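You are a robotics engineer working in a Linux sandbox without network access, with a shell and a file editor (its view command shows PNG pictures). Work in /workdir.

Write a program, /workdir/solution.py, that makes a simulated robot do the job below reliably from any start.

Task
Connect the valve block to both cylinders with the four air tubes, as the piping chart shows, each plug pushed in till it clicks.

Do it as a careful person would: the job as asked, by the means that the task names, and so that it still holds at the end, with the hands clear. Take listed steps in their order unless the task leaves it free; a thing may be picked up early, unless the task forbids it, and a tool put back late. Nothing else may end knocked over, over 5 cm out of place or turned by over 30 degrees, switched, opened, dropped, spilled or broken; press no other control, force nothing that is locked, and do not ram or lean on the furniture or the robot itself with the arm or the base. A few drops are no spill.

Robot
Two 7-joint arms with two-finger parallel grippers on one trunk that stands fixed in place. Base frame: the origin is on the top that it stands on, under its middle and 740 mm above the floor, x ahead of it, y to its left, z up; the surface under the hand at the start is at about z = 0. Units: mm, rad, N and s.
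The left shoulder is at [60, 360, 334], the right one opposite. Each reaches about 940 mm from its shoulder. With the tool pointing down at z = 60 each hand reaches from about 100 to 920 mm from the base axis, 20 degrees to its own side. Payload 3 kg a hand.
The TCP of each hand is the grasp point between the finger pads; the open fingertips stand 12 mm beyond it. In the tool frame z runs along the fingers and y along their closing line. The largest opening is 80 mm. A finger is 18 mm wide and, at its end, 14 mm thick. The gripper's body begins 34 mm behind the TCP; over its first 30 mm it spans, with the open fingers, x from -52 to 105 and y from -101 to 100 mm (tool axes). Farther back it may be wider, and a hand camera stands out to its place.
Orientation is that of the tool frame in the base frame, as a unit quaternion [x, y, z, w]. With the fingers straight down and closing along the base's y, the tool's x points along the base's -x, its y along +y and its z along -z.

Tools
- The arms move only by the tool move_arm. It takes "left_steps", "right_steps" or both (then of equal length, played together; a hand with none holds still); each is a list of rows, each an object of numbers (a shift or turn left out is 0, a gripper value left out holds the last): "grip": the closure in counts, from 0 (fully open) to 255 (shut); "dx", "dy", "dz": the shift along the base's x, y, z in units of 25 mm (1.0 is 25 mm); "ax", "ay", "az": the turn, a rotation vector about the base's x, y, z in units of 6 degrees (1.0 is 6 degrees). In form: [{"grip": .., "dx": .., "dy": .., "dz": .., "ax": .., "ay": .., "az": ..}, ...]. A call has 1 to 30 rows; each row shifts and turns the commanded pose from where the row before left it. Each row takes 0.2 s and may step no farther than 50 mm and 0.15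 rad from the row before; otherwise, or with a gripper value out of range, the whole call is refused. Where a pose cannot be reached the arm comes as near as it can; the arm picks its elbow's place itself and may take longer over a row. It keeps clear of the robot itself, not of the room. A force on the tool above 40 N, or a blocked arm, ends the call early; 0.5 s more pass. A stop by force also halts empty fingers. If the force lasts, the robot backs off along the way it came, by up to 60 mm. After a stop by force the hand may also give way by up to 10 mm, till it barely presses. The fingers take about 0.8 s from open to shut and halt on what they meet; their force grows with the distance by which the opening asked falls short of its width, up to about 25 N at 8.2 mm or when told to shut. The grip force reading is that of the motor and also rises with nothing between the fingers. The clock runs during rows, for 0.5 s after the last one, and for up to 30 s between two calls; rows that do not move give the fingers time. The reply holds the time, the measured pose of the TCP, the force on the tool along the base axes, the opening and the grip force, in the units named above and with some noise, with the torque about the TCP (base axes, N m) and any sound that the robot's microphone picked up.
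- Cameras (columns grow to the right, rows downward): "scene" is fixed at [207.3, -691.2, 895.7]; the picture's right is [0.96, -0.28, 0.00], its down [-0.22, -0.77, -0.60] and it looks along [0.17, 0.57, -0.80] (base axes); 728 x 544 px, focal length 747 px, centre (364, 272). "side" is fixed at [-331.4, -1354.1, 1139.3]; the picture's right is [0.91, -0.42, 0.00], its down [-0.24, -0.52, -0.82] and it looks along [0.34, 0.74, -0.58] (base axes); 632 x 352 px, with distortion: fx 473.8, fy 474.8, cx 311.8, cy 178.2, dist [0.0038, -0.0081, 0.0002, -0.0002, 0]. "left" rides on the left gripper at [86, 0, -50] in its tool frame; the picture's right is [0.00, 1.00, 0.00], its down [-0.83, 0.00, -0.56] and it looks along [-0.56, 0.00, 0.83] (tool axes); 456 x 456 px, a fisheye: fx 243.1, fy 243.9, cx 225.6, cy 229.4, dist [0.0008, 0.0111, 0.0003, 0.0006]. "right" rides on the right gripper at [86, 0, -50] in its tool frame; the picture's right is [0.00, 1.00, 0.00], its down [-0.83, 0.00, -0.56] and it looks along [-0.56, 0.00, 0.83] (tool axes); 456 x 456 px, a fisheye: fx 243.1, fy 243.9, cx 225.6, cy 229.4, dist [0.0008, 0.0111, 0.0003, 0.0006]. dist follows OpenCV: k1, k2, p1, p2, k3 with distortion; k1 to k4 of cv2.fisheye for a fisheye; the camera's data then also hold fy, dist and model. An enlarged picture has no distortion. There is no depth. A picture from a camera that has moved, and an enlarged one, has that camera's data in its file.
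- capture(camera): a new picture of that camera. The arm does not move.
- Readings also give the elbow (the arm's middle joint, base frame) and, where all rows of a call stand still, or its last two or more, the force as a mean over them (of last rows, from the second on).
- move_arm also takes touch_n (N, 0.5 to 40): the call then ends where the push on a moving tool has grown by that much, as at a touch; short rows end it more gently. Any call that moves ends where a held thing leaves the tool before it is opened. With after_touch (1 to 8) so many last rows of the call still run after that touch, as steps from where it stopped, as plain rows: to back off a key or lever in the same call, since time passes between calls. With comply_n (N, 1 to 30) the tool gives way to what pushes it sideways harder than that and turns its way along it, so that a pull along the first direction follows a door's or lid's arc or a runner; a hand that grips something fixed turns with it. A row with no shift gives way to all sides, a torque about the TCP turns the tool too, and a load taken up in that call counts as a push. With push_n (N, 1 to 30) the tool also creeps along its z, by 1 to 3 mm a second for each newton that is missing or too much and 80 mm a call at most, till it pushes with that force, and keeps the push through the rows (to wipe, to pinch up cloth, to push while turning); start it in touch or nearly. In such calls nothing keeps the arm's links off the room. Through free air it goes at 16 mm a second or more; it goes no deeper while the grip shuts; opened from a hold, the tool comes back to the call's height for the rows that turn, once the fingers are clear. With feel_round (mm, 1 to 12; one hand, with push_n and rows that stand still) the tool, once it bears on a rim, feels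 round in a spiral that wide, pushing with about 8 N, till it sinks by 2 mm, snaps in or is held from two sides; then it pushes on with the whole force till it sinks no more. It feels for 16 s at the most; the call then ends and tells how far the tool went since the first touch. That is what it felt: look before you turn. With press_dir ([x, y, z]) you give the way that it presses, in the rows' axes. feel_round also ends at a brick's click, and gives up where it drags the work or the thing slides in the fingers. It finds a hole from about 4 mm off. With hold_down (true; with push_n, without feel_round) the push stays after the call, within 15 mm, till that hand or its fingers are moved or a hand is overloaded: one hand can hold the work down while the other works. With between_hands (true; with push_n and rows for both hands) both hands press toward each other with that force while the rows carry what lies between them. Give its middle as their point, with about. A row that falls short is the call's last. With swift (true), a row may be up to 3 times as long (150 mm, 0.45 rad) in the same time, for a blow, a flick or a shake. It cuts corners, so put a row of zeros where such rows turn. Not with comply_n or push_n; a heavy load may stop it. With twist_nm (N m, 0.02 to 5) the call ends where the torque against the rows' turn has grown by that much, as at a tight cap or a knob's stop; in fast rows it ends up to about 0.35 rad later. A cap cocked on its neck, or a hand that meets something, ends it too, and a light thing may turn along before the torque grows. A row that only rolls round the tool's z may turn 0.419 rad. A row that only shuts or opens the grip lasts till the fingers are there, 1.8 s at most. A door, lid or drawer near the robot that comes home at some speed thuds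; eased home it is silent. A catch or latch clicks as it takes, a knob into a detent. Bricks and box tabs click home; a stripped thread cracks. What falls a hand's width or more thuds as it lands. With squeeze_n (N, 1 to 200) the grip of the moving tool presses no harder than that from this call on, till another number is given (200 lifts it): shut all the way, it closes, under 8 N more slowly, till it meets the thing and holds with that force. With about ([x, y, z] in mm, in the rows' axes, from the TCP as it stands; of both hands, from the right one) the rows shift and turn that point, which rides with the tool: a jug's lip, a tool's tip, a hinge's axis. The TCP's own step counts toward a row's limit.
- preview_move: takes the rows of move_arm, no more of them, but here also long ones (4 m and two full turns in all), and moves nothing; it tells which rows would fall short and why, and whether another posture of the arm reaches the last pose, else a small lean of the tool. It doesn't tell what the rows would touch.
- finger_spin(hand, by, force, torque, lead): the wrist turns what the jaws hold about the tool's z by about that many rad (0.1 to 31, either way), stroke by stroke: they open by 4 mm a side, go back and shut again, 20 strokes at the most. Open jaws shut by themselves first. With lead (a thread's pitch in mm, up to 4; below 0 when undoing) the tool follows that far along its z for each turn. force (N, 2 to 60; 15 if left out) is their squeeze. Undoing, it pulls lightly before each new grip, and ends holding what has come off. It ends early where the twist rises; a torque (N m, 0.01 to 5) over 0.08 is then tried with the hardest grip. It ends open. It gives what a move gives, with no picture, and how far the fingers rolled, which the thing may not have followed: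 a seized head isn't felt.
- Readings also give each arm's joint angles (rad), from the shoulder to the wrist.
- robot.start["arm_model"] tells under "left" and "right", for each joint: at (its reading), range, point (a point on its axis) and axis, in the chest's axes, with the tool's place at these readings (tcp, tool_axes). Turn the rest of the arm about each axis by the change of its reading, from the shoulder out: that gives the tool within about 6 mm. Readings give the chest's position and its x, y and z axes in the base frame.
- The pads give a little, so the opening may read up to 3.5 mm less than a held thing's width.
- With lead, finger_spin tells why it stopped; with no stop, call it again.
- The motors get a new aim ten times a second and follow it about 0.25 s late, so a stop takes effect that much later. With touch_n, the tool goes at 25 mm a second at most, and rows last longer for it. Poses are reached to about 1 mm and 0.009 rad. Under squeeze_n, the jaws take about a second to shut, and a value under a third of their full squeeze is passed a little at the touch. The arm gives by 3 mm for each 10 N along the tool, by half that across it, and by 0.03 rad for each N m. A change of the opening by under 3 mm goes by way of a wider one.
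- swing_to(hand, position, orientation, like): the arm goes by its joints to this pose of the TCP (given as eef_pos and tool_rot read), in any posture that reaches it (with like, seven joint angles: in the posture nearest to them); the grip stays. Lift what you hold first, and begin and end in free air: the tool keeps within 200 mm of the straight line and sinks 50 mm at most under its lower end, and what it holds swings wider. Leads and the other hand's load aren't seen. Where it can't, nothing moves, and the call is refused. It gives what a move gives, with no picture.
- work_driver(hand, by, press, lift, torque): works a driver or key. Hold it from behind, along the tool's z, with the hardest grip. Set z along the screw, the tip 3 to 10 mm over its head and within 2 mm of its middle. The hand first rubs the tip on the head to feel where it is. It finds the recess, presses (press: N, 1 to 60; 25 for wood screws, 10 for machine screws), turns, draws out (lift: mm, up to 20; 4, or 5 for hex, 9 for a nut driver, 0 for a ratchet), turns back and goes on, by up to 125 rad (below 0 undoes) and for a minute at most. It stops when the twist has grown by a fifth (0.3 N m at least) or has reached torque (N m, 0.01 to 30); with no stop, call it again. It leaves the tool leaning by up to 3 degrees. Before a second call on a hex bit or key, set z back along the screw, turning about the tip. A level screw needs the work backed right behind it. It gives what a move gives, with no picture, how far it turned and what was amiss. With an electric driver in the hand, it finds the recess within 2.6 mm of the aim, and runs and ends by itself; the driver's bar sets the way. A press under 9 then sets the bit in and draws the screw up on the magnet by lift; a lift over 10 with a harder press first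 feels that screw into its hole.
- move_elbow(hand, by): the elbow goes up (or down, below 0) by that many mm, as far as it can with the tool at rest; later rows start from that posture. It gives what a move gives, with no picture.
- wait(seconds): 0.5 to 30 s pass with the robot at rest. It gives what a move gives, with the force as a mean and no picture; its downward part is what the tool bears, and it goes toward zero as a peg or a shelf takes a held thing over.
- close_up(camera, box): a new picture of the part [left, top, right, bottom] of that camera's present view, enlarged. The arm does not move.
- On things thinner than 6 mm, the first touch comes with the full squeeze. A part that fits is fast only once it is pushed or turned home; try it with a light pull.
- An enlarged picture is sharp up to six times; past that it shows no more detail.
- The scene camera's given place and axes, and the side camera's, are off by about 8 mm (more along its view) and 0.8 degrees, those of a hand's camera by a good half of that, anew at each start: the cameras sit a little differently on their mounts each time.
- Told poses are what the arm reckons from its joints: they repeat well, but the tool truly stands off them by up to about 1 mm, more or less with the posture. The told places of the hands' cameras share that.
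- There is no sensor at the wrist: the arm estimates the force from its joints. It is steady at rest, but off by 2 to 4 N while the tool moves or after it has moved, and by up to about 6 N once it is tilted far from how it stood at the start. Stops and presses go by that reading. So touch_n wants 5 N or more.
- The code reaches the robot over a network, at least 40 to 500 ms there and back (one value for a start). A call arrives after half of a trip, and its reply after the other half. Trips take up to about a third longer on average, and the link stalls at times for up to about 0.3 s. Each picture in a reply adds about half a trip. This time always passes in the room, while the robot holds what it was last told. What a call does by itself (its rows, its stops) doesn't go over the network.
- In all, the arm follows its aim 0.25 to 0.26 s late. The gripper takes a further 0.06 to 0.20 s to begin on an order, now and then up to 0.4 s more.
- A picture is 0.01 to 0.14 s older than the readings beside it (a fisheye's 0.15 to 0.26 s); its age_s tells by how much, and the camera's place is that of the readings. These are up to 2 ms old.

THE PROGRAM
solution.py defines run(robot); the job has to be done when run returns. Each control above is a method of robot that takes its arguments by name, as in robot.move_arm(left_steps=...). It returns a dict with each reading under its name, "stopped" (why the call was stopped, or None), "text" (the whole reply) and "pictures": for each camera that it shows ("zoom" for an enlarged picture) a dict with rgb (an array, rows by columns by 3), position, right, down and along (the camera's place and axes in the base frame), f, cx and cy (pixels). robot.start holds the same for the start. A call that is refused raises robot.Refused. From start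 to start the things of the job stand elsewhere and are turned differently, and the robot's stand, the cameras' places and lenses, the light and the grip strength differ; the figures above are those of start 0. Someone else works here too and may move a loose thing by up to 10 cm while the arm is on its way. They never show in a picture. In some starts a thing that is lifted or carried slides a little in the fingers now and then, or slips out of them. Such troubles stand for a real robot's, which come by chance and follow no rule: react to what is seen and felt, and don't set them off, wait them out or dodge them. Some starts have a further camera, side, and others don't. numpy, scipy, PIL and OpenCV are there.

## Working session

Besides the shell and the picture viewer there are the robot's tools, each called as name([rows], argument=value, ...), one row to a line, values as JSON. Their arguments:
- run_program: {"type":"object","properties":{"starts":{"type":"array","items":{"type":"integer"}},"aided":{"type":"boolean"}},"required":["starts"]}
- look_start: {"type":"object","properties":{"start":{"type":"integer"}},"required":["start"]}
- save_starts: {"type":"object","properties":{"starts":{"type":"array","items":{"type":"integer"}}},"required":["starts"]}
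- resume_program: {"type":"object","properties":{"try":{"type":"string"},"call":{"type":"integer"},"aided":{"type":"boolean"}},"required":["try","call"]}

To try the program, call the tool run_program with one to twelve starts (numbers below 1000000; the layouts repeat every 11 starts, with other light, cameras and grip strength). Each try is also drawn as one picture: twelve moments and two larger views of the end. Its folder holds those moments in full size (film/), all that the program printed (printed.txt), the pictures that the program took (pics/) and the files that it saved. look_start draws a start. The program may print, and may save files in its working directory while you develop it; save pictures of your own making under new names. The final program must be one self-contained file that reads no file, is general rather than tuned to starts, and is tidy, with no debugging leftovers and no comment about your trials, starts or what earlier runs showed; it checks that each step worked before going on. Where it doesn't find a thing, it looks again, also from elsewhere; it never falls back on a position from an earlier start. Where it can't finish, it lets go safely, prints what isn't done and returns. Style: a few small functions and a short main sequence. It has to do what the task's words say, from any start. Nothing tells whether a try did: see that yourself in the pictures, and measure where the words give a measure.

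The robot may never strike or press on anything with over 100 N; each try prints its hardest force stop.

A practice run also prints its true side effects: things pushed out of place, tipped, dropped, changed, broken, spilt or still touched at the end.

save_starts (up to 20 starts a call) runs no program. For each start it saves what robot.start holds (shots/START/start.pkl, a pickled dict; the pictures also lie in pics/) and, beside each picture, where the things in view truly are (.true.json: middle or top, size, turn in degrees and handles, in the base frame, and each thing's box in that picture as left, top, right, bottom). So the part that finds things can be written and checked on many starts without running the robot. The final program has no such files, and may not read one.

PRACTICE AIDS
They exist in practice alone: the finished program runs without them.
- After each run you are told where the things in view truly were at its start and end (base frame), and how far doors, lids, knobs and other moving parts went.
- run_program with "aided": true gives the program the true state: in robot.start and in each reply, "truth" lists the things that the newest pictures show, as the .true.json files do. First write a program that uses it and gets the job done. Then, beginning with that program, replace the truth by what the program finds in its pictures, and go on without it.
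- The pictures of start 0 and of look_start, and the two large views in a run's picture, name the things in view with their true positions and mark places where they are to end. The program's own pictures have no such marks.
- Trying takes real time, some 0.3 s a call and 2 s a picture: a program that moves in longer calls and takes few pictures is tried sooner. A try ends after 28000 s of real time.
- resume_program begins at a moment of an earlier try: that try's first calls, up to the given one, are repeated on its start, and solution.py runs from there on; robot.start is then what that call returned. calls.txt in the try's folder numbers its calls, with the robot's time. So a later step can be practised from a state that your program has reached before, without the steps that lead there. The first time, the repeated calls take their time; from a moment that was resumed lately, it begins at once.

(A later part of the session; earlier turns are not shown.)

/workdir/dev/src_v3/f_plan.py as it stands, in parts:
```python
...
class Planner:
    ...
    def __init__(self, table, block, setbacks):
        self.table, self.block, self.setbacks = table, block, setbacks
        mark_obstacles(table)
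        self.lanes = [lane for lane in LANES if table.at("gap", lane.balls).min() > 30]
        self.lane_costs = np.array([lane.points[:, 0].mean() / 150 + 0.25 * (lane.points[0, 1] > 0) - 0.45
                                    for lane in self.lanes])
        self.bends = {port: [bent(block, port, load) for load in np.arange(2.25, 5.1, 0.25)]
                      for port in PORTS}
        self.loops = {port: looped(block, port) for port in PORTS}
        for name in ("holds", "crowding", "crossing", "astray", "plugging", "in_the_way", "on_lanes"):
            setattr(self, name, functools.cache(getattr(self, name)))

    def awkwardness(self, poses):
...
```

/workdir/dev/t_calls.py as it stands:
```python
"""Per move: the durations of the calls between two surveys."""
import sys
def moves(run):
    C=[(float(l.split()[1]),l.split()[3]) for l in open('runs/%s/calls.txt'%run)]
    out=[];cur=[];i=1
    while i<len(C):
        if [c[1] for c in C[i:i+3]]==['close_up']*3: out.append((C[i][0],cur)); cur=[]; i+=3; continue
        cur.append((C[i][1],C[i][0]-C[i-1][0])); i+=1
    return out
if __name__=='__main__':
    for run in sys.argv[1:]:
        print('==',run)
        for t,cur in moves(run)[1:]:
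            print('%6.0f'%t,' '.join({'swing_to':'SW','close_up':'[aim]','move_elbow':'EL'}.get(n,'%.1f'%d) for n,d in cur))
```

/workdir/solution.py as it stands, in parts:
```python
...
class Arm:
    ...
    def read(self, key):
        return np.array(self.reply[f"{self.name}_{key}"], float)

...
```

run_program(starts=[50000,50001,50002,50003,50004,50005,50006,50007,50008,50009,50010,50020])

```text
start 50000: the program ran to its end; ended at 1136 s after 441 calls; force stops 0; side effects: none; picture: runs/043_start50000/film.png
truly, at the start (base frame, mm): blue air tube middle [41.0, -34.0, 4.0]; blue tube plug middle [69.0, 171.0, 7.0], turned -95.0 degrees; blue tube plug middle [4.0, -238.0, 7.0], turned -78.0 degrees; black air tube middle [140.0, -64.0, 4.0]; black tube plug middle [131.0, 143.0, 7.0], turned -85.0 degrees; black tube plug middle [141.0, -271.0, 7.0], turned -68.0 degrees; blue air tube middle [278.0, -137.0, 6.0]; blue tube plug middle [283.0, 70.0, 7.0], turned 174.0 degrees; blue tube plug middle [273.0, -345.0, 7.0], turned -1.0 degrees; black air tube middle [238.0, -71.0, 4.0]; black tube plug middle [245.0, 136.0, 7.0], turned -89.0 degrees; black tube plug middle [223.0, -277.0, 7.0], turned -72.0 degrees; piping chart middle [522.0, 6.0, 133.0], turned -93.0 degrees; leaflet middle [529.0, -445.0, 133.0], turned -90.0 degrees; shim carton middle [595.0, 315.0, 23.0], turned -93.0 degrees; fuse carton middle [500.0, 310.0, 23.0], turned -85.0 degrees
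truly, at the end (base frame, mm): blue air tube middle [209.0, 12.0, 46.0]; blue tube plug middle [317.0, 84.0, 45.0], turned 97.0 degrees; blue tube plug middle [317.0, -60.0, 45.0], turned -32.0 degrees; black air tube middle [227.0, 28.0, 41.0]; black tube plug middle [317.0, 156.0, 45.0], turned -90.0 degrees; black tube plug middle [317.0, -100.0, 45.0], turned -91.0 degrees; blue air tube middle [213.0, -72.0, 37.0]; blue tube plug middle [317.0, 20.0, 45.0], turned 24.0 degrees; blue tube plug middle [317.0, -164.0, 45.0], turned 91.0 degrees; black air tube middle [218.0, -128.0, 36.0]; black tube plug middle [317.0, -20.0, 45.0], turned -89.0 degrees; black tube plug middle [317.0, -236.0, 45.0], turned -111.0 degrees
All four tubes are connected.

start 50001: the program ran to its end; ended at 1118 s after 453 calls; force stops 0; side effects: none; picture: runs/043_start50001/film.png
truly, at the start (base frame, mm): blue air tube middle [182.0, -218.0, 4.0]; blue tube plug middle [156.0, -13.0, 7.0], turned -80.0 degrees; blue tube plug middle [200.0, -424.0, 7.0], turned -63.0 degrees; black air tube middle [120.0, -51.0, 4.0]; black tube plug middle [84.0, 152.0, 7.0], turned -77.0 degrees; black tube plug middle [148.0, -257.0, 7.0], turned -60.0 degrees; blue air tube middle [174.0, -29.0, 4.0]; blue tube plug middle [127.0, 173.0, 7.0], turned -74.0 degrees; blue tube plug middle [213.0, -232.0, 7.0], turned -57.0 degrees; black air tube middle [259.0, -172.0, 4.0]; black tube plug middle [274.0, 34.0, 7.0], turned -92.0 degrees; black tube plug middle [236.0, -378.0, 7.0], turned -74.0 degrees; leaflet middle [529.0, -545.0, 133.0], turned -90.0 degrees; piping chart middle [544.0, -100.0, 133.0], turned -90.0 degrees; filter bowl middle [200.0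, -550.0, 111.0], turned -90.0 degrees; baffle nut middle [200.0, -550.0, 106.0], turned -90.0 degrees
truly, at the end (base frame, mm): blue air tube middle [212.0, -167.0, 38.0]; blue tube plug middle [316.0, -80.0, 45.0], turned 89.0 degrees; blue tube plug middle [317.0, -264.0, 45.0], turned 89.0 degrees; black air tube middle [227.0, -72.0, 41.0]; black tube plug middle [317.0, 56.0, 45.0], turned -89.0 degrees; black tube plug middle [317.0, -200.0, 45.0], turned -90.0 degrees; blue air tube middle [210.0, -90.0, 41.0]; blue tube plug middle [317.0, -16.0, 45.0], turned -90.0 degrees; blue tube plug middle [317.0, -160.0, 45.0], turned -89.0 degrees; black air tube middle [219.0, -228.0, 35.0]; black tube plug middle [317.0, -120.0, 45.0], turned 91.0 degrees; black tube plug middle [317.0, -336.0, 45.0], turned 72.0 degrees
All four tubes are connected.

start 50002: the program ran to its end; ended at 866 s after 376 calls; force stops 0; side effects: none; picture: runs/043_start50002/film.png
truly, at the start (base frame, mm): blue air tube middle [83.0, 38.0, 4.0]; blue tube plug middle [133.0, 239.0, 7.0], turned -102.0 degrees; blue tube plug middle [24.0, -161.0, 7.0], turned -84.0 degrees; black air tube middle [207.0, 64.0, 4.0]; black tube plug middle [206.0, 271.0, 7.0], turned -108.0 degrees; black tube plug middle [232.0, -141.0, 7.0], turned -49.0 degrees; blue air tube middle [153.0, -47.0, 4.0]; blue tube plug middle [151.0, 160.0, 7.0], turned -78.0 degrees; blue tube plug middle [150.0, -254.0, 7.0], turned -71.0 degrees; black air tube middle [306.0, 65.0, 4.0]; black tube plug middle [318.0, 272.0, 7.0], turned -98.0 degrees; black tube plug middle [290.0, -141.0, 7.0], turned -90.0 degrees; leaflet middle [529.0, -445.0, 133.0], turned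 -90.0 degrees; piping chart middle [535.0, 15.0, 133.0], turned -88.0 degrees
truly, at the end (base frame, mm): blue air tube middle [209.0, 12.0, 49.0]; blue tube plug middle [317.0, 84.0, 45.0], turned 89.0 degrees; blue tube plug middle [317.0, -60.0, 45.0], turned 91.0 degrees; black air tube middle [225.0, 28.0, 43.0]; black tube plug middle [317.0, 156.0, 45.0], turned 90.0 degrees; black tube plug middle [317.0, -100.0, 45.0], turned 90.0 degrees; blue air tube middle [214.0, -72.0, 36.0]; blue tube plug middle [317.0, 20.0, 45.0], turned -90.0 degrees; blue tube plug middle [317.0, -164.0, 45.0], turned -90.0 degrees; black air tube middle [219.0, -127.0, 32.0]; black tube plug middle [317.0, -20.0, 45.0], turned 96.0 degrees; black tube plug middle [317.0, -236.0, 45.0], turned -59.0 degrees
All four tubes are connected.

start 50003: the program ran to its end; ended at 1049 s after 419 calls; force stops 0; side effects: none; picture: runs/043_start50003/film.png
truly, at the start (base frame, mm): blue air tube middle [83.0, 39.0, 4.0]; blue tube plug middle [89.0, 246.0, 7.0], turned -89.0 degrees; blue tube plug middle [70.0, -167.0, 7.0], turned -72.0 degrees; black air tube middle [131.0, -58.0, 4.0]; black tube plug middle [119.0, 149.0, 7.0], turned -84.0 degrees; black tube plug middle [135.0, -265.0, 7.0], turned -67.0 degrees; blue air tube middle [295.0, -142.0, 4.0]; blue tube plug middle [283.0, 64.0, 7.0], turned -84.0 degrees; blue tube plug middle [299.0, -349.0, 7.0], turned -67.0 degrees; black air tube middle [254.0, 33.0, 4.0]; black tube plug middle [238.0, 240.0, 7.0], turned -83.0 degrees; black tube plug middle [262.0, -174.0, 7.0], turned -66.0 degrees; piping chart middle [531.0, 24.0, 133.0], turned -94.0 degrees; leaflet middle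 [529.0, -445.0, 133.0], turned -90.0 degrees; fuse carton middle [500.0, 310.0, 23.0], turned -85.0 degrees; shim carton middle [595.0, 315.0, 23.0], turned -93.0 degrees
truly, at the end (base frame, mm): blue air tube middle [214.0, -71.0, 34.0]; blue tube plug middle [317.0, 20.0, 45.0], turned 91.0 degrees; blue tube plug middle [317.0, -164.0, 45.0], turned -33.0 degrees; black air tube middle [227.0, 28.0, 40.0]; black tube plug middle [317.0, 156.0, 45.0], turned -89.0 degrees; black tube plug middle [317.0, -100.0, 45.0], turned -90.0 degrees; blue air tube middle [209.0, 14.0, 44.0]; blue tube plug middle [317.0, 84.0, 45.0], turned 91.0 degrees; blue tube plug middle [317.0, -60.0, 45.0], turned 87.0 degrees; black air tube middle [218.0, -129.0, 34.0]; black tube plug middle [317.0, -20.0, 45.0], turned -88.0 degrees; black tube plug middle [317.0, -236.0, 45.0], turned -98.0 degrees
All four tubes are connected.

start 50004: the program ran to its end; ended at 1620 s after 617 calls; force stops 0; side effects: none; picture: runs/043_start50004/film.png
truly, at the start (base frame, mm): blue air tube middle [191.0, 54.0, 4.0]; blue tube plug middle [175.0, 259.0, 7.0], turned -125.0 degrees; blue tube plug middle [244.0, -145.0, 7.0], turned -36.0 degrees; black air tube middle [93.0, -25.0, 4.0]; black tube plug middle [139.0, 177.0, 7.0], turned -89.0 degrees; black tube plug middle [39.0, -224.0, 7.0], turned -81.0 degrees; blue air tube middle [271.0, 56.0, 4.0]; blue tube plug middle [232.0, 260.0, 7.0], turned -81.0 degrees; blue tube plug middle [309.0, -147.0, 7.0], turned -72.0 degrees; black air tube middle [249.0, -116.0, 4.0]; black tube plug middle [215.0, 89.0, 7.0], turned -86.0 degrees; black tube plug middle [284.0, -320.0, 7.0], turned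 -72.0 degrees; piping chart middle [526.0, 21.0, 133.0], turned -91.0 degrees; leaflet middle [529.0, -445.0, 133.0], turned -90.0 degrees; fuse carton middle [500.0, 310.0, 23.0], turned -85.0 degrees; shim carton middle [595.0, 315.0, 23.0], turned -93.0 degrees
truly, at the end (base frame, mm): blue air tube middle [209.0, 10.0, 48.0]; blue tube plug middle [317.0, 84.0, 45.0], turned 90.0 degrees; blue tube plug middle [317.0, -60.0, 45.0], turned 91.0 degrees; black air tube middle [219.0, -127.0, 35.0]; black tube plug middle [317.0, -20.0, 45.0], turned 91.0 degrees; black tube plug middle [317.0, -236.0, 45.0], turned -20.0 degrees; blue air tube middle [214.0, -72.0, 38.0]; blue tube plug middle [317.0, 20.0, 45.0], turned -90.0 degrees; blue tube plug middle [317.0, -164.0, 45.0], turned -110.0 degrees; black air tube middle [226.0, 28.0, 43.0]; black tube plug middle [317.0, 156.0, 45.0], turned -89.0 degrees; black tube plug middle [317.0, -100.0, 45.0], turned 109.0 degrees
All four tubes are connected.

start 50005: the program ran to its end; ended at 999 s after 409 calls; force stops 0; side effects: none; picture: runs/043_start50005/film.png
truly, at the start (base frame, mm): blue air tube middle [64.0, -13.0, 4.0]; blue tube plug middle [45.0, 194.0, 7.0], turned -85.0 degrees; blue tube plug middle [76.0, -219.0, 7.0], turned -65.0 degrees; black air tube middle [241.0, -119.0, 4.0]; black tube plug middle [274.0, 85.0, 7.0], turned -76.0 degrees; black tube plug middle [190.0, -319.0, 7.0], turned -103.0 degrees; blue air tube middle [155.0, 28.0, 4.0]; blue tube plug middle [94.0, 226.0, 7.0], turned -69.0 degrees; blue tube plug middle [206.0, -172.0, 7.0], turned -69.0 degrees; black air tube middle [219.0, -12.0, 6.0]; black tube plug middle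 [169.0, 188.0, 7.0], turned -97.0 degrees; black tube plug middle [302.0, -200.0, 7.0], turned 122.0 degrees; piping chart middle [537.0, 20.0, 133.0], turned -91.0 degrees; leaflet middle [529.0, -445.0, 133.0], turned -90.0 degrees; fuse carton middle [500.0, 310.0, 23.0], turned -85.0 degrees; shim carton middle [595.0, 315.0, 23.0], turned -93.0 degrees
truly, at the end (base frame, mm): blue air tube middle [214.0, -72.0, 35.0]; blue tube plug middle [317.0, 20.0, 45.0], turned 90.0 degrees; blue tube plug middle [317.0, -164.0, 45.0], turned -26.0 degrees; black air tube middle [220.0, -128.0, 33.0]; black tube plug middle [317.0, -20.0, 45.0], turned -90.0 degrees; black tube plug middle [317.0, -236.0, 45.0], turned -90.0 degrees; blue air tube middle [209.0, 11.0, 44.0]; blue tube plug middle [317.0, 84.0, 45.0], turned 21.0 degrees; blue tube plug middle [317.0, -60.0, 45.0], turned -89.0 degrees; black air tube middle [227.0, 28.0, 41.0]; black tube plug middle [317.0, 156.0, 45.0], turned -90.0 degrees; black tube plug middle [317.0, -100.0, 45.0], turned -91.0 degrees
All four tubes are connected.

start 50006: the program ran to its end; ended at 928 s after 407 calls; force stops 0; side effects: none; picture: runs/043_start50006/film.png
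truly, at the start (base frame, mm): blue air tube middle [93.0, 3.0, 4.0]; blue tube plug middle [79.0, 210.0, 7.0], turned -83.0 degrees; blue tube plug middle [100.0, -204.0, 7.0], turned -66.0 degrees; black air tube middle [230.0, 75.0, 4.0]; black tube plug middle [158.0, 270.0, 7.0], turned -98.0 degrees; black tube plug middle [308.0, -117.0, 7.0], turned -62.0 degrees; blue air tube middle [246.0, -117.0, 7.0]; blue tube plug middle [304.0, 81.0, 7.0], turned -22.0 degrees; blue tube plug middle [200.0, -319.0, 8.0], turned 168.0 degrees; black air tube middle [271.0, -88.0, 10.0]; black tube plug middle [309.0, 115.0, 14.0], turned 66.0 degrees; black tube plug middle [218.0, -288.0, 7.0], turned -147.0 degrees; piping chart middle [549.0, -8.0, 133.0], turned -91.0 degrees; leaflet middle [529.0, -445.0, 133.0], turned -90.0 degrees; fuse carton middle [500.0, 310.0, 23.0], turned -85.0 degrees; shim carton middle [595.0, 315.0, 23.0], turned -93.0 degrees
truly, at the end (base frame, mm): blue air tube middle [214.0, -71.0, 37.0]; blue tube plug middle [317.0, 20.0, 45.0], turned 95.0 degrees; blue tube plug middle [317.0, -164.0, 45.0], turned 45.0 degrees; black air tube middle [218.0, -128.0, 37.0]; black tube plug middle [317.0, -20.0, 45.0], turned -89.0 degrees; black tube plug middle [317.0, -236.0, 45.0], turned -137.0 degrees; blue air tube middle [209.0, 11.0, 48.0]; blue tube plug middle [317.0, 84.0, 45.0], turned 90.0 degrees; blue tube plug middle [317.0, -60.0, 45.0], turned -93.0 degrees; black air tube middle [225.0, 28.0, 43.0]; black tube plug middle [317.0, 156.0, 45.0], turned 90.0 degrees; black tube plug middle [317.0, -100.0, 45.0], turned 89.0 degrees
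All four tubes are connected.

start 50007: the program did not end by itself; ended at 860 s after 392 calls; force stops 0; side effects: none; picture: runs/043_start50007/film.png
truly, at the start (base frame, mm): blue air tube middle [75.0, 53.0, 4.0]; blue tube plug middle [134.0, 252.0, 7.0], turned -104.0 degrees; blue tube plug middle [9.0, -143.0, 7.0], turned -87.0 degrees; black air tube middle [248.0, -133.0, 8.0]; black tube plug middle [291.0, 69.0, 7.0], turned 78.0 degrees; black tube plug middle [196.0, -334.0, 7.0], turned -74.0 degrees; blue air tube middle [248.0, 56.0, 6.0]; blue tube plug middle [217.0, 261.0, 7.0], turned 168.0 degrees; blue tube plug middle [272.0, -149.0, 7.0], turned -79.0 degrees; black air tube middle [244.0, -8.0, 4.0]; black tube plug middle [269.0, 198.0, 7.0], turned -88.0 degrees; black tube plug middle [212.0, -213.0, 7.0], turned -84.0 degrees; piping chart middle [547.0, 3.0, 133.0], turned -91.0 degrees; leaflet middle [529.0, -445.0, 133.0], turned -90.0 degrees; fuse carton middle [500.0, 310.0, 23.0], turned -85.0 degrees; shim carton middle [595.0, 315.0, 23.0], turned -93.0 degrees
truly, at the end (base frame, mm): blue air tube middle [86.0, 7.0, 7.0]; blue tube plug middle [98.0, 214.0, 7.0], turned 2.0 degrees; blue tube plug middle [69.0, -199.0, 7.0], turned 172.0 degrees; black air tube middle [218.0, -129.0, 36.0]; black tube plug middle [317.0, -20.0, 45.0], turned -89.0 degrees; black tube plug middle [317.0, -236.0, 45.0], turned -97.0 degrees; blue air tube middle [214.0, -72.0, 37.0]; blue tube plug middle [317.0, 20.0, 45.0], turned -90.0 degrees; blue tube plug middle [317.0, -164.0, 45.0], turned -91.0 degrees; black air tube middle [227.0, 29.0, 43.0]; black tube plug middle [317.0, 156.0,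 45.0], turned -95.0 degrees; black tube plug middle [317.0, -100.0, 45.0], turned -90.0 degrees; tie carton middle [390.0, 450.0, 23.0], turned -88.0 degrees; fuse carton middle [500.0, 310.0, 23.0], turned -85.0 degrees

start 50008: the program ran to its end; ended at 1140 s after 497 calls; force stops 0; side effects: none; picture: runs/043_start50008/film.png
truly, at the start (base frame, mm): blue air tube middle [145.0, -24.0, 7.0]; blue tube plug middle [195.0, 176.0, 7.0], turned -155.0 degrees; blue tube plug middle [58.0, -210.0, 7.0], turned 52.0 degrees; black air tube middle [125.0, 21.0, 4.0]; black tube plug middle [98.0, 226.0, 7.0], turned -96.0 degrees; black tube plug middle [153.0, -184.0, 7.0], turned -90.0 degrees; blue air tube middle [293.0, 8.0, 4.0]; blue tube plug middle [285.0, 215.0, 7.0], turned -85.0 degrees; blue tube plug middle [292.0, -199.0, 7.0], turned -68.0 degrees; black air tube middle [234.0, -82.0, 4.0]; black tube plug middle [273.0, 122.0, 7.0], turned -98.0 degrees; black tube plug middle [188.0, -283.0, 7.0], turned -81.0 degrees; piping chart middle [533.0, 9.0, 133.0], turned -89.0 degrees; leaflet middle [529.0, -445.0, 133.0], turned -90.0 degrees; filter bowl middle [200.0, -450.0, 111.0], turned -90.0 degrees; baffle nut middle [200.0, -450.0, 106.0], turned -90.0 degrees
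truly, at the end (base frame, mm): blue air tube middle [209.0, 13.0, 45.0]; blue tube plug middle [317.0, 84.0, 45.0], turned 98.0 degrees; blue tube plug middle [317.0, -60.0, 45.0], turned 16.0 degrees; black air tube middle [227.0, 28.0, 41.0]; black tube plug middle [317.0, 156.0, 45.0], turned -90.0 degrees; black tube plug middle [317.0, -100.0, 45.0], turned -90.0 degrees; blue air tube middle [213.0, -72.0, 38.0]; blue tube plug middle [317.0, 20.0, 45.0], turned 89.0 degrees; blue tube plug middle [317.0, -164.0, 45.0], turned 90.0 degrees; black air tube middle [218.0, -128.0, 35.0]; black tube plug middle [317.0, -20.0, 45.0], turned -89.0 degrees; black tube plug middle [317.0, -236.0, 45.0], turned -102.0 degrees
All four tubes are connected.

start 50009: the program ran to its end; ended at 1443 s after 572 calls; force stops 0; side effects: none; picture: runs/043_start50009/film.png
truly, at the start (base frame, mm): blue air tube middle [64.0, -32.0, 4.0]; blue tube plug middle [86.0, 174.0, 7.0], turned -94.0 degrees; blue tube plug middle [34.0, -237.0, 7.0], turned -76.0 degrees; black air tube middle [215.0, -41.0, 4.0]; black tube plug middle [207.0, 166.0, 7.0], turned -67.0 degrees; black tube plug middle [214.0, -248.0, 7.0], turned -79.0 degrees; blue air tube middle [214.0, -251.0, 8.0]; blue tube plug middle [98.0, -84.0, 7.0], turned 134.0 degrees; blue tube plug middle [282.0, -444.0, 7.0], turned 28.0 degrees; black air tube middle [288.0, -102.0, 6.0]; black tube plug middle [260.0, 104.0, 7.0], turned -174.0 degrees; black tube plug middle [304.0, -308.0, 7.0], turned 3.0 degrees; piping chart middle [545.0, -95.0, 133.0], turned -88.0 degrees; filter bowl middle [200.0, -550.0, 111.0], turned -90.0 degrees; baffle nut middle [200.0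, -550.0, 106.0], turned -90.0 degrees; bowl guard middle [200.0, -550.0, 97.0], turned -90.0 degrees
truly, at the end (base frame, mm): blue air tube middle [213.0, -172.0, 39.0]; blue tube plug middle [317.0, -80.0, 45.0], turned 88.0 degrees; blue tube plug middle [317.0, -264.0, 45.0], turned 90.0 degrees; black air tube middle [219.0, -228.0, 33.0]; black tube plug middle [317.0, -120.0, 45.0], turned -89.0 degrees; black tube plug middle [317.0, -336.0, 45.0], turned -92.0 degrees; blue air tube middle [209.0, -89.0, 45.0]; blue tube plug middle [317.0, -16.0, 45.0], turned -91.0 degrees; blue tube plug middle [317.0, -160.0, 45.0], turned -93.0 degrees; black air tube middle [225.0, -72.0, 42.0]; black tube plug middle [317.0, 56.0, 45.0], turned 90.0 degrees; black tube plug middle [317.0, -200.0, 45.0], turned 94.0 degrees
All four tubes are connected.

start 50010: the program ran to its end; ended at 970 s after 421 calls; force stops 0; side effects: none; picture: runs/043_start50010/film.png
truly, at the start (base frame, mm): blue air tube middle [235.0, -139.0, 4.0]; blue tube plug middle [280.0, 63.0, 7.0], turned -61.0 degrees; blue tube plug middle [171.0, -336.0, 7.0], turned -94.0 degrees; black air tube middle [99.0, -67.0, 4.0]; black tube plug middle [53.0, 135.0, 7.0], turned -75.0 degrees; black tube plug middle [138.0, -270.0, 7.0], turned -57.0 degrees; blue air tube middle [174.0, -19.0, 4.0]; blue tube plug middle [153.0, 187.0, 7.0], turned -86.0 degrees; blue tube plug middle [184.0, -225.0, 7.0], turned -81.0 degrees; black air tube middle [221.0, -73.0, 9.0]; black tube plug middle [228.0, 134.0, 7.0], turned 172.0 degrees; black tube plug middle [247.0, -277.0, 7.0], turned 14.0 degrees; leaflet middle [529.0, -445.0, 133.0], turned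 -90.0 degrees; piping chart middle [526.0, 14.0, 133.0], turned -90.0 degrees; filter bowl middle [200.0, -450.0, 111.0], turned -90.0 degrees; fuse carton middle [500.0, 310.0, 23.0], turned -85.0 degrees
truly, at the end (base frame, mm): blue air tube middle [209.0, 11.0, 44.0]; blue tube plug middle [317.0, 84.0, 45.0], turned -88.0 degrees; blue tube plug middle [317.0, -60.0, 45.0], turned 120.0 degrees; black air tube middle [227.0, 28.0, 42.0]; black tube plug middle [317.0, 156.0, 45.0], turned -89.0 degrees; black tube plug middle [317.0, -100.0, 45.0], turned -90.0 degrees; blue air tube middle [214.0, -71.0, 38.0]; blue tube plug middle [317.0, 20.0, 45.0], turned 91.0 degrees; blue tube plug middle [317.0, -164.0, 45.0], turned 54.0 degrees; black air tube middle [218.0, -128.0, 37.0]; black tube plug middle [317.0, -20.0, 45.0], turned 89.0 degrees; black tube plug middle [317.0, -236.0, 45.0], turned 90.0 degrees
All four tubes are connected.

start 50020: the program ran to its end; ended at 1583 s after 590 calls; force stops 0; side effects: none; picture: runs/043_start50020/film.png
truly, at the start (base frame, mm): blue air tube middle [64.0, -32.0, 4.0]; blue tube plug middle [86.0, 174.0, 7.0], turned -94.0 degrees; blue tube plug middle [34.0, -237.0, 7.0], turned -76.0 degrees; black air tube middle [215.0, -41.0, 4.0]; black tube plug middle [207.0, 166.0, 7.0], turned -67.0 degrees; black tube plug middle [214.0, -248.0, 7.0], turned -79.0 degrees; blue air tube middle [214.0, -251.0, 8.0]; blue tube plug middle [98.0, -84.0, 7.0], turned 134.0 degrees; blue tube plug middle [282.0, -444.0, 7.0], turned 28.0 degrees; black air tube middle [288.0, -102.0, 6.0]; black tube plug middle [260.0, 104.0, 7.0], turned -174.0 degrees; black tube plug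 middle [304.0, -308.0, 7.0], turned 3.0 degrees; filter bowl middle [200.0, -550.0, 111.0], turned -90.0 degrees; baffle nut middle [200.0, -550.0, 106.0], turned -90.0 degrees; bowl guard middle [200.0, -550.0, 97.0], turned -90.0 degrees; clogged filter element middle [200.0, -550.0, 80.0], turned -90.0 degrees
truly, at the end (base frame, mm): blue air tube middle [214.0, -173.0, 36.0]; blue tube plug middle [317.0, -80.0, 45.0], turned -89.0 degrees; blue tube plug middle [317.0, -264.0, 45.0], turned -90.0 degrees; black air tube middle [226.0, -72.0, 43.0]; black tube plug middle [317.0, 56.0, 45.0], turned -63.0 degrees; black tube plug middle [317.0, -200.0, 45.0], turned -91.0 degrees; blue air tube middle [209.0, -88.0, 46.0]; blue tube plug middle [317.0, -16.0, 45.0], turned -89.0 degrees; blue tube plug middle [317.0, -160.0, 45.0], turned 114.0 degrees; black air tube middle [219.0, -228.0, 35.0]; black tube plug middle [317.0, -120.0, 45.0], turned -89.0 degrees; black tube plug middle [317.0, -336.0, 45.0], turned -113.0 degrees
All four tubes are connected.
```

```bash
cd /workdir; ls -la runs/043_start50007; cat runs/043_start50007/printed.txt | tail -30; tail -12 runs/043_start50007/calls.txt; python dev/t_calls.py 043_start50007 | tail -6 | cut -c1-200; ls -lt --time-style=full-iso runs/043_start50007/pics | head -8; ls -ld --time-style=full-iso runs/043_*/film.png
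```

```text
total 1492
drwxr-xr-x   4 agent agent    4096 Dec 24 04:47 .
drwxr-xr-x 160 agent agent    4096 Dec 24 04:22 ..
-rw-r--r--   1 agent agent    8143 Jan  1  1970 calls.txt
drwxr-xr-x   2 agent agent    4096 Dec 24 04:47 film
-rw-r--r--   1 agent agent 1441542 Jan  1  1970 film.png
drwxr-xr-x   2 agent agent    4096 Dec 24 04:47 pics
-rw-r--r--   1 agent agent       0 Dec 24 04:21 printed.txt
-rw-r--r--   1 agent agent   60728 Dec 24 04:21 solution.py
381 837.4 s move_arm
382 842.0 s swing_to
383 842.0 s close_up
384 842.1 s close_up
385 842.2 s close_up
386 847.8 s preview_move
387 851.2 s move_arm
388 855.2 s swing_to
389 856.9 s move_arm
390 858.8 s swing_to
391 859.8 s move_arm
392 859.9 s close_up
   602 10.8 3.3 SW 0.2 3.2 SW 1.6 SW 1.2 [aim] 1.8 2.6 0.9 5.4 1.3 2.5 1.0 4.4 1.7 2.3 1.0 2.3 2.3 1.3 1.6 1.8 SW
   680 10.5 3.4 SW 0.1 3.3 SW 1.9 SW 1.2 [aim] 1.6 2.6 0.9 6.6 6.7 4.5 1.2 2.6 0.9 4.5 1.1 2.2 1.0 2.8 2.0 1.4 1.5 1.8 SW
   710 9.6 3.3 SW 0.0 2.4 1.2 1.5 2.6 3.4 1.7 1.8 SW
   738 6.1 2.7 SW 1.5 SW 1.0 [aim] 1.6 2.6 0.9 1.9 1.4 2.8 SW
   789 5.5 2.8 SW 1.5 SW 1.2 [aim] 1.7 2.6 0.9 5.0 1.1 2.6 1.0 4.3 1.4 2.4 1.1 3.0 2.2 1.4 1.5 2.0 SW
   842 6.0 2.9 SW 1.8 SW 1.0 [aim] 1.6 2.6 1.2 6.5 6.6 3.8 1.3 2.6 1.4 2.0 3.2 SW
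total 19424
-rw-r--r-- 1 agent agent    264 1970-01-01 00:00:00.000000000 +0000 000_left.json
-rw-r--r-- 1 agent agent 258841 1970-01-01 00:00:00.000000000 +0000 000_left.png
-rw-r--r-- 1 agent agent    268 1970-01-01 00:00:00.000000000 +0000 000_right.json
-rw-r--r-- 1 agent agent 261123 1970-01-01 00:00:00.000000000 +0000 000_right.png
-rw-r--r-- 1 agent agent    196 1970-01-01 00:00:00.000000000 +0000 000_scene.json
-rw-r--r-- 1 agent agent 564053 1970-01-01 00:00:00.000000000 +0000 000_scene.png
-rw-r--r-- 1 agent agent    275 1970-01-01 00:00:00.000000000 +0000 000_side.json
-rw-r--r-- 1 agent agent 1349400 1970-01-01 00:00:00.000000000 +0000 runs/043_start50000/film.png
-rw-r--r-- 1 agent agent 1422385 1970-01-01 00:00:00.000000000 +0000 runs/043_start50001/film.png
-rw-r--r-- 1 agent agent 1378784 1970-01-01 00:00:00.000000000 +0000 runs/043_start50002/film.png
-rw-r--r-- 1 agent agent 1299739 1970-01-01 00:00:00.000000000 +0000 runs/043_start50003/film.png
-rw-r--r-- 1 agent agent 1093023 1970-01-01 00:00:00.000000000 +0000 runs/043_start50004/film.png
-rw-r--r-- 1 agent agent 1535628 1970-01-01 00:00:00.000000000 +0000 runs/043_start50005/film.png
-rw-r--r-- 1 agent agent 1495384 1970-01-01 00:00:00.000000000 +0000 runs/043_start50006/film.png
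-rw-r--r-- 1 agent agent 1441542 1970-01-01 00:00:00.000000000 +0000 runs/043_start50007/film.png
-rw-r--r-- 1 agent agent 1402463 1970-01-01 00:00:00.000000000 +0000 runs/043_start50008/film.png
-rw-r--r-- 1 agent agent 1478432 1970-01-01 00:00:00.000000000 +0000 runs/043_start50009/film.png
-rw-r--r-- 1 agent agent 1378458 1970-01-01 00:00:00.000000000 +0000 runs/043_start50010/film.png
-rw-r--r-- 1 agent agent 1561773 1970-01-01 00:00:00.000000000 +0000 runs/043_start50020/film.png
```

View /workdir/runs/043_start50007/film.png

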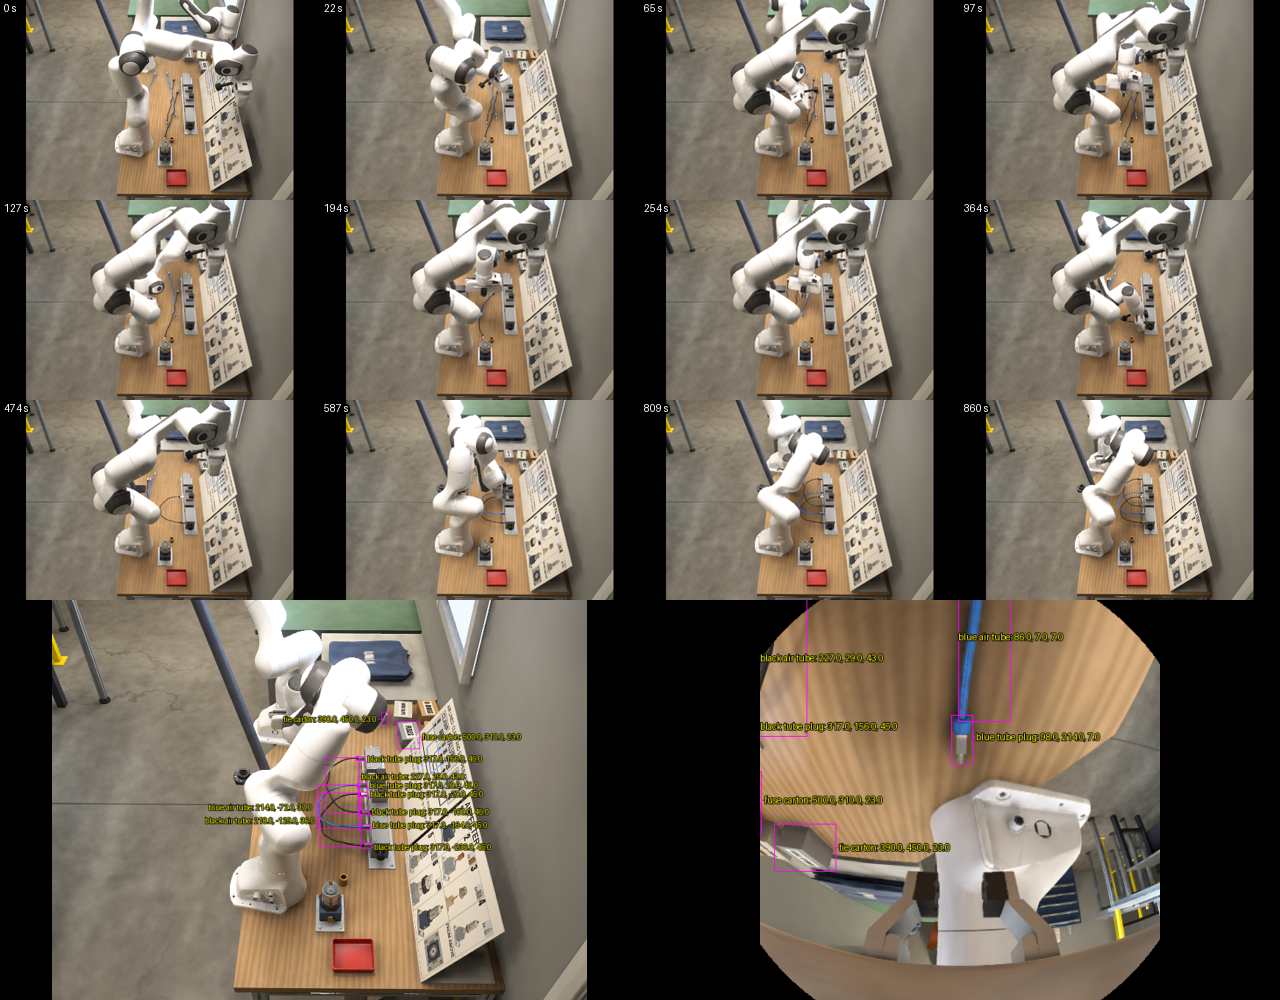

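```bash
cd /workdir && python - <<'EOF'
s=open('src/f_plan.py').read()
a='''        for name in ("holds", "crowding", "crossing", "astray", "plugging", "in_the_way", "on_lanes"):
            setattr(self, name, functools.cache(getattr(self, name)))
'''
b='''        for cached in (self.holds, self.crowding, self.crossing, self.astray, self.plugging,
                       self.in_the_way, self.on_lanes):
            cached.cache_clear()        # lets go of the planner before this one, and of its map
'''
assert s.count(a)==1; s=s.replace(a,b)
for n in ("holds", "crowding", "crossing", "astray", "plugging", "in_the_way", "on_lanes"):
    a='    def %s(self'%n; assert s.count(a)==1; s=s.replace(a,'    @functools.cache\n'+a)
open('src/f_plan.py','w').write(s)
EOF
timeout 400 python /tmp/mem.py; awk 'length>110' src/*.py; ./build.sh final; cp solution.py dev/final_v4.py; rm -rf dev/src_v4; cp -r src dev/src_v4; diff dev/final_v3.py solution.py; md5sum solution.py
```

```text
after calib 118
0 left 0 rss 163 peak 163 [ 229.5 -149.6   16.3 -179.7  -38. ] 
1 left 0 rss 194 peak 194 [ 177.2 -198.4   15.7  -99.2   20. ] 
2 left 0 rss 182 peak 199 [ 293.  -142.4   16.3 -179.7  -38. ] 
3 left 0 rss 178 peak 199 [ 167.5 -215.6   15.7  -89.6   20. ] 
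4 left 0 rss 178 peak 205 [ 193.2  -93.    15.7 -102.7   20. ] 
5 left 0 rss 190 peak 205 [  60.9 -212.4   15.7  -96.1   20. ] 
6 left 0 rss 182 peak 205 [ 203.  -206.    15.7  -87.8   20. ] 
7 left 1 rss 189 peak 205 [135.6  62.8  16.3   2.3 -38. ] 
8 right 1 rss 194 peak 205 [180.1  41.3  15.7  71.3  20. ] 
9 right 2 rss 198 peak 205 [  99.6 -209.2   15.7  -93.6   20. ] 
10 left 3 rss 201 peak 205 [160.9 126.8  15.7  81.1  20. ] 
11 right 4 rss 201 peak 205 [  61.  -210.3   15.7  -96.7   20. ] 
12 left 5 rss 176 peak 205 [126.3 139.   16.3   2.3 -38. ] 
13 right 5 rss 181 peak 205 [204.2 191.9  15.7  64.5  20. ] 
14 right 5 rss 178 peak 205 [180.2 192.1  15.7  71.3  20. ] 
15 right 6 rss 181 peak 205 [115.9 187.8  15.7  75.7  20. ] 
16 right 6 rss 198 peak 205 [ 98.7 206.1  15.7  93.   20. ] [ 97.3 204.3  15.7  90.8  20. ]
746,747c746,748
<         for name in ("holds", "crowding", "crossing", "astray", "plugging", "in_the_way", "on_lanes"):
<             setattr(self, name, functools.cache(getattr(self, name)))
---
>         for cached in (self.holds, self.crowding, self.crossing, self.astray, self.plugging,
>                        self.in_the_way, self.on_lanes):
>             cached.cache_clear()        # lets go of the planner before this one, and of its map
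766a768
>     @functools.cache
775a778
>     @functools.cache
789a793
>     @functools.cache
795a800
>     @functools.cache
821a827
>     @functools.cache
830a837
>     @functools.cache
842a850
>     @functools.cache
00f14f694101e69b87fcafad4a77721b  solution.py
```

```bash
cd /workdir && python dev/t_calls.py 043_start50004 043_start50009 043_start50020 | cut -c1-150 | sed -E 's/^( +[0-9]+) .*\[aim\]/\1 A/'
```

```text
== 043_start50004
   132 A 1.9 2.8 1.2 6.8 6.8 4.5 1.7 2.7 1.4 2.4 3.6 SW
   167 10.2 6.0 1.2 1.8 2.8 2.8 2.0 5.6 SW
   221 A 2.0 2.8 1.2 6.7 6.9 3.5 1.6 2.8 1.2 2.4 3.8 SW
   281 A 2.0 2.8 1.2 6.8 6.8 4.2 1.6 2.7 1.2 2.0 3.4 SW
   352 A 1.9 2.8 1.4 6.8 6.8 2.0 1.6 2.8 1.7 1.9 3.4 SW
   384 11.4 0.3 3.7 2.6 1.2 1.8 2.9 2.4 2.2 1.7 SW
   460 A 2.0 2.8 1.2 6.7 6.9 3.7 1.4 2.8 1.2 4.6 1.6 2.6 1.4 3.0 2.6 1.6 1.8 2.4 SW
   496 11.2 3.6 SW 0.3 2.4 1.4 1.9 2.8 1.4 2.7 1.6 2.0 1.8 SW
   530 9.1 5.9 1.0 1.8 2.8 2.6 2.1 5.6 SW
   564 11.7 3.7 SW 0.3 2.5 1.3 1.8 2.8 2.8 2.0 1.7 SW
   605 12.2 3.6 SW 0.3 6.0 0.9 1.8 2.8 2.6 2.2 5.6 SW
   639 12.0 3.6 SW 0.3 2.4 1.0 1.8 2.7 2.8 2.0 1.8 SW
   680 11.3 3.6 SW 0.3 6.0 1.0 1.8 2.8 2.5 2.2 5.7 SW
   714 11.8 3.6 SW 0.3 2.4 1.0 1.7 2.8 3.0 2.0 1.8 SW
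   754 11.7 3.5 SW 0.3 6.0 1.0 1.8 2.7 2.6 2.0 5.6 SW
   778 7.2 2.2 0.9 1.9 2.8 2.4 1.9 1.8 SW
   834 A 2.0 2.8 1.2 5.2 1.4 2.9 1.3 4.5 1.7 2.6 1.4 2.7 2.6 1.7 3.8 2.0 SW
   887 A 1.9 2.8 1.4 6.8 5.3 1.9 2.8 1.9 2.8 3.2 SW
   944 31.2 4.2 SW 0.5 2.8 1.3 1.9 3.0 2.6 2.5 2.2 SW
  1020 A 2.3 3.0 1.6 7.0 7.1 2.9 1.9 3.2 1.9 2.2 3.2 SW
  1116 A 2.3 3.1 1.4 7.1 7.0 3.9 1.6 3.0 1.4 4.8 2.7 2.9 1.5 3.0 2.9 1.8 1.9 2.3 SW
  1193 A 2.3 3.3 1.6 5.7 1.8 3.0 1.4 4.8 1.8 2.8 1.5 2.9 3.0 1.7 2.0 2.2 SW
  1225 9.3 2.7 1.6 2.0 3.2 2.1 2.6 2.4 2.2 SW
  1289 A 2.2 3.1 1.4 7.0 7.0 3.7 1.8 3.0 1.3 2.6 4.0 SW
  1377 A 2.1 3.0 1.4 6.9 7.0 4.2 1.5 2.9 1.9 4.8 2.3 2.7 1.4 3.1 2.6 1.8 1.9 2.2 SW
  1451 A 2.3 3.0 1.3 5.6 2.0 2.9 1.4 4.8 1.8 2.8 1.7 2.8 2.9 1.8 2.1 2.4 SW
  1533 A 2.3 3.0 1.6 7.0 7.1 4.5 1.6 3.1 1.3 4.9 1.7 2.8 1.6 2.7 2.6 1.8 2.0 2.2 SW
  1608 A 2.3 3.0 1.3 6.7 2.0 3.0 1.4 4.8 1.9 2.8 1.6 3.0 2.6 1.9 2.0 2.3 SW
== 043_start50009
   103 A 1.7 2.6 1.0 2.0 1.4 3.4 SW
   164 A 1.7 2.7 1.2 6.6 6.7 2.6 1.4 2.6 1.6 2.0 3.2 SW
   200 11.4 5.8 1.3 1.6 2.6 4.6 1.9 5.4 SW
   250 A 1.7 2.7 1.0 6.6 6.6 3.3 1.4 2.6 1.0 1.9 3.2 SW
   288 15.0 3.5 SW 0.1 2.4 1.6 1.7 2.6 1.5 4.4 1.9 1.8 SW
   356 A 1.7 2.7 1.0 6.8 6.7 2.4 1.5 2.6 1.0 2.0 3.3 SW
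   412 A 2.5 2.6 1.1 6.6 6.6 3.2 1.4 2.7 1.0 2.0 3.0 SW
   439 12.1 2.4 1.0 1.7 2.6 2.2 1.9 1.8 SW
   502 A 1.7 2.6 1.0 6.7 6.6 1.8 1.4 2.7 1.0 1.9 3.3 SW
   582 A 1.8 2.6 1.0 6.6 6.7 3.8 1.2 2.7 1.0 4.4 1.5 2.4 1.6 2.7 2.4 1.4 1.7 2.8 SW
   605 7.4 2.3 1.2 1.6 2.7 2.4 1.8 1.9 SW
   674 A 1.8 2.6 1.0 5.1 1.2 2.6 1.0 4.5 1.4 2.4 1.1 2.1 2.5 1.4 3.1 1.1 SW
   740 A 1.7 2.6 1.2 6.7 6.6 2.8 1.5 2.6 1.0 2.2 3.5 SW
   814 A 1.7 2.7 1.0 6.6 6.7 4.2 1.2 2.7 1.0 4.4 1.5 2.4 1.2 2.5 2.4 1.4 1.6 2.5 SW
   834 6.3 2.2 1.0 1.7 2.6 2.3 1.8 1.6 SW
   866 10.9 3.4 SW 0.2 2.0 1.4 1.7 2.6 2.5 1.8 2.0 SW
   951 A 2.1 2.9 1.2 5.1 1.4 2.9 1.2 4.7 1.6 3.0 1.4 2.7 2.8 1.6 1.9 1.0 2.9 4.6 SW
   979 9.7 2.7 1.5 1.9 2.9 2.7 2.1 2.3 SW
  1044 A 2.0 2.8 1.3 6.8 6.9 2.9 1.7 2.8 1.3 2.3 3.2 SW
  1124 A 2.0 2.6 1.4 6.8 6.9 4.3 1.6 2.9 1.8 2.4 3.5 SW
  1210 A 2.1 2.8 1.3 6.8 6.8 4.1 1.9 2.8 1.3 4.3 1.6 2.5 1.2 3.4 2.5 1.6 1.8 2.1 SW
  1283 A 2.0 3.2 1.2 6.9 1.0 1.4 2.8 1.2 4.6 1.8 2.7 1.2 2.8 2.6 1.6 1.8 2.4 SW
  1358 A 1.9 2.8 1.7 6.8 6.8 3.6 1.4 2.8 1.2 4.6 1.6 2.4 1.6 2.6 2.1 1.6 1.8 2.3 SW
  1432 A 2.0 2.8 1.2 5.6 1.9 2.9 1.2 4.8 2.1 2.7 1.4 2.7 2.6 1.6 2.2 2.0 SW
== 043_start50020
   132 A 2.0 2.8 1.2 6.8 6.8 3.8 1.5 2.9 1.4 1.9 3.4 SW
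   171 11.1 6.0 1.4 1.8 2.8 2.4 3.5 2.0 5.6 SW
   226 A 1.9 2.8 1.2 6.8 6.8 3.0 1.5 2.9 1.7 1.4 2.0 3.2 SW
   266 15.2 3.5 SW 0.3 2.6 1.7 1.8 2.9 4.2 2.2 1.8 SW
   301 13.7 3.6 SW 0.2 2.4 1.2 1.8 2.7 2.6 2.0 2.0 SW
   364 A 1.9 2.8 1.2 6.8 6.8 3.4 1.5 2.8 1.2 2.2 3.4 SW
   427 A 1.9 2.8 1.2 6.8 6.8 2.8 1.6 2.8 1.7 2.2 3.6 SW
   463 13.7 3.6 SW 0.3 2.4 1.0 1.8 2.7 3.2 2.0 1.8 SW
   535 A 2.4 2.8 1.4 7.0 6.7 3.6 1.6 2.8 1.5 2.5 2.0 2.9 SW
   570 12.3 3.5 SW 0.3 2.5 1.0 1.8 2.8 4.0 1.9 2.0 SW
   643 A 2.0 2.8 1.2 6.8 6.7 3.8 1.4 2.8 1.2 4.6 1.6 2.6 1.3 2.8 2.8 1.5 1.8 3.3 SW
   714 A 2.0 2.8 1.2 5.6 1.3 2.8 1.2 4.6 1.6 2.6 1.4 2.5 2.5 1.6 1.6 1.2 SW
   751 13.3 3.6 SW 0.3 2.8 1.2 1.8 2.8 4.3 2.2 2.0 SW
   813 A 2.0 2.8 1.3 6.8 6.9 3.8 1.6 2.8 1.4 2.3 3.4 SW
   889 A 2.0 2.8 1.2 6.7 6.8 4.1 1.3 2.8 1.2 4.6 1.6 2.6 1.3 2.8 2.4 1.6 2.0 2.8 SW
   934 23.9 3.1 1.4 2.0 3.1 1.8 3.0 2.2 2.0 SW
   982 14.5 3.8 SW 0.5 6.2 2.1 1.9 3.1 2.8 2.4 5.8 SW
  1063 A 2.3 3.4 1.4 5.4 1.6 3.0 1.4 4.9 2.0 2.8 1.6 2.9 2.7 1.8 1.6 1.1 3.1 4.6 SW
  1106 17.8 4.2 SW 0.5 2.6 1.2 2.0 3.1 3.4 2.1 1.9 SW
  1169 A 2.5 2.9 1.8 7.1 5.4 1.8 2.9 1.4 2.2 3.2 SW
  1249 A 2.4 3.0 1.4 7.0 7.5 3.8 1.6 2.9 1.4 5.0 2.1 2.8 1.6 2.9 2.8 1.8 2.0 2.2 SW
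  1327 A 2.3 2.9 1.4 7.0 1.5 1.6 2.9 1.4 4.8 2.0 2.7 1.6 2.9 3.0 1.7 2.0 2.5 SW
  1399 A 2.2 3.0 1.4 7.0 7.0 3.8 1.8 3.0 1.9 2.5 3.6 SW
  1489 A 2.3 3.0 1.4 7.2 7.0 3.5 1.6 3.1 1.3 4.8 1.8 2.8 1.7 3.0 2.2 1.9 1.9 2.4 SW
  1570 A 2.2 3.0 1.5 6.4 2.0 3.0 1.4 4.9 1.9 2.8 1.4 2.8 3.2 1.8 2.1 2.6 SW
```

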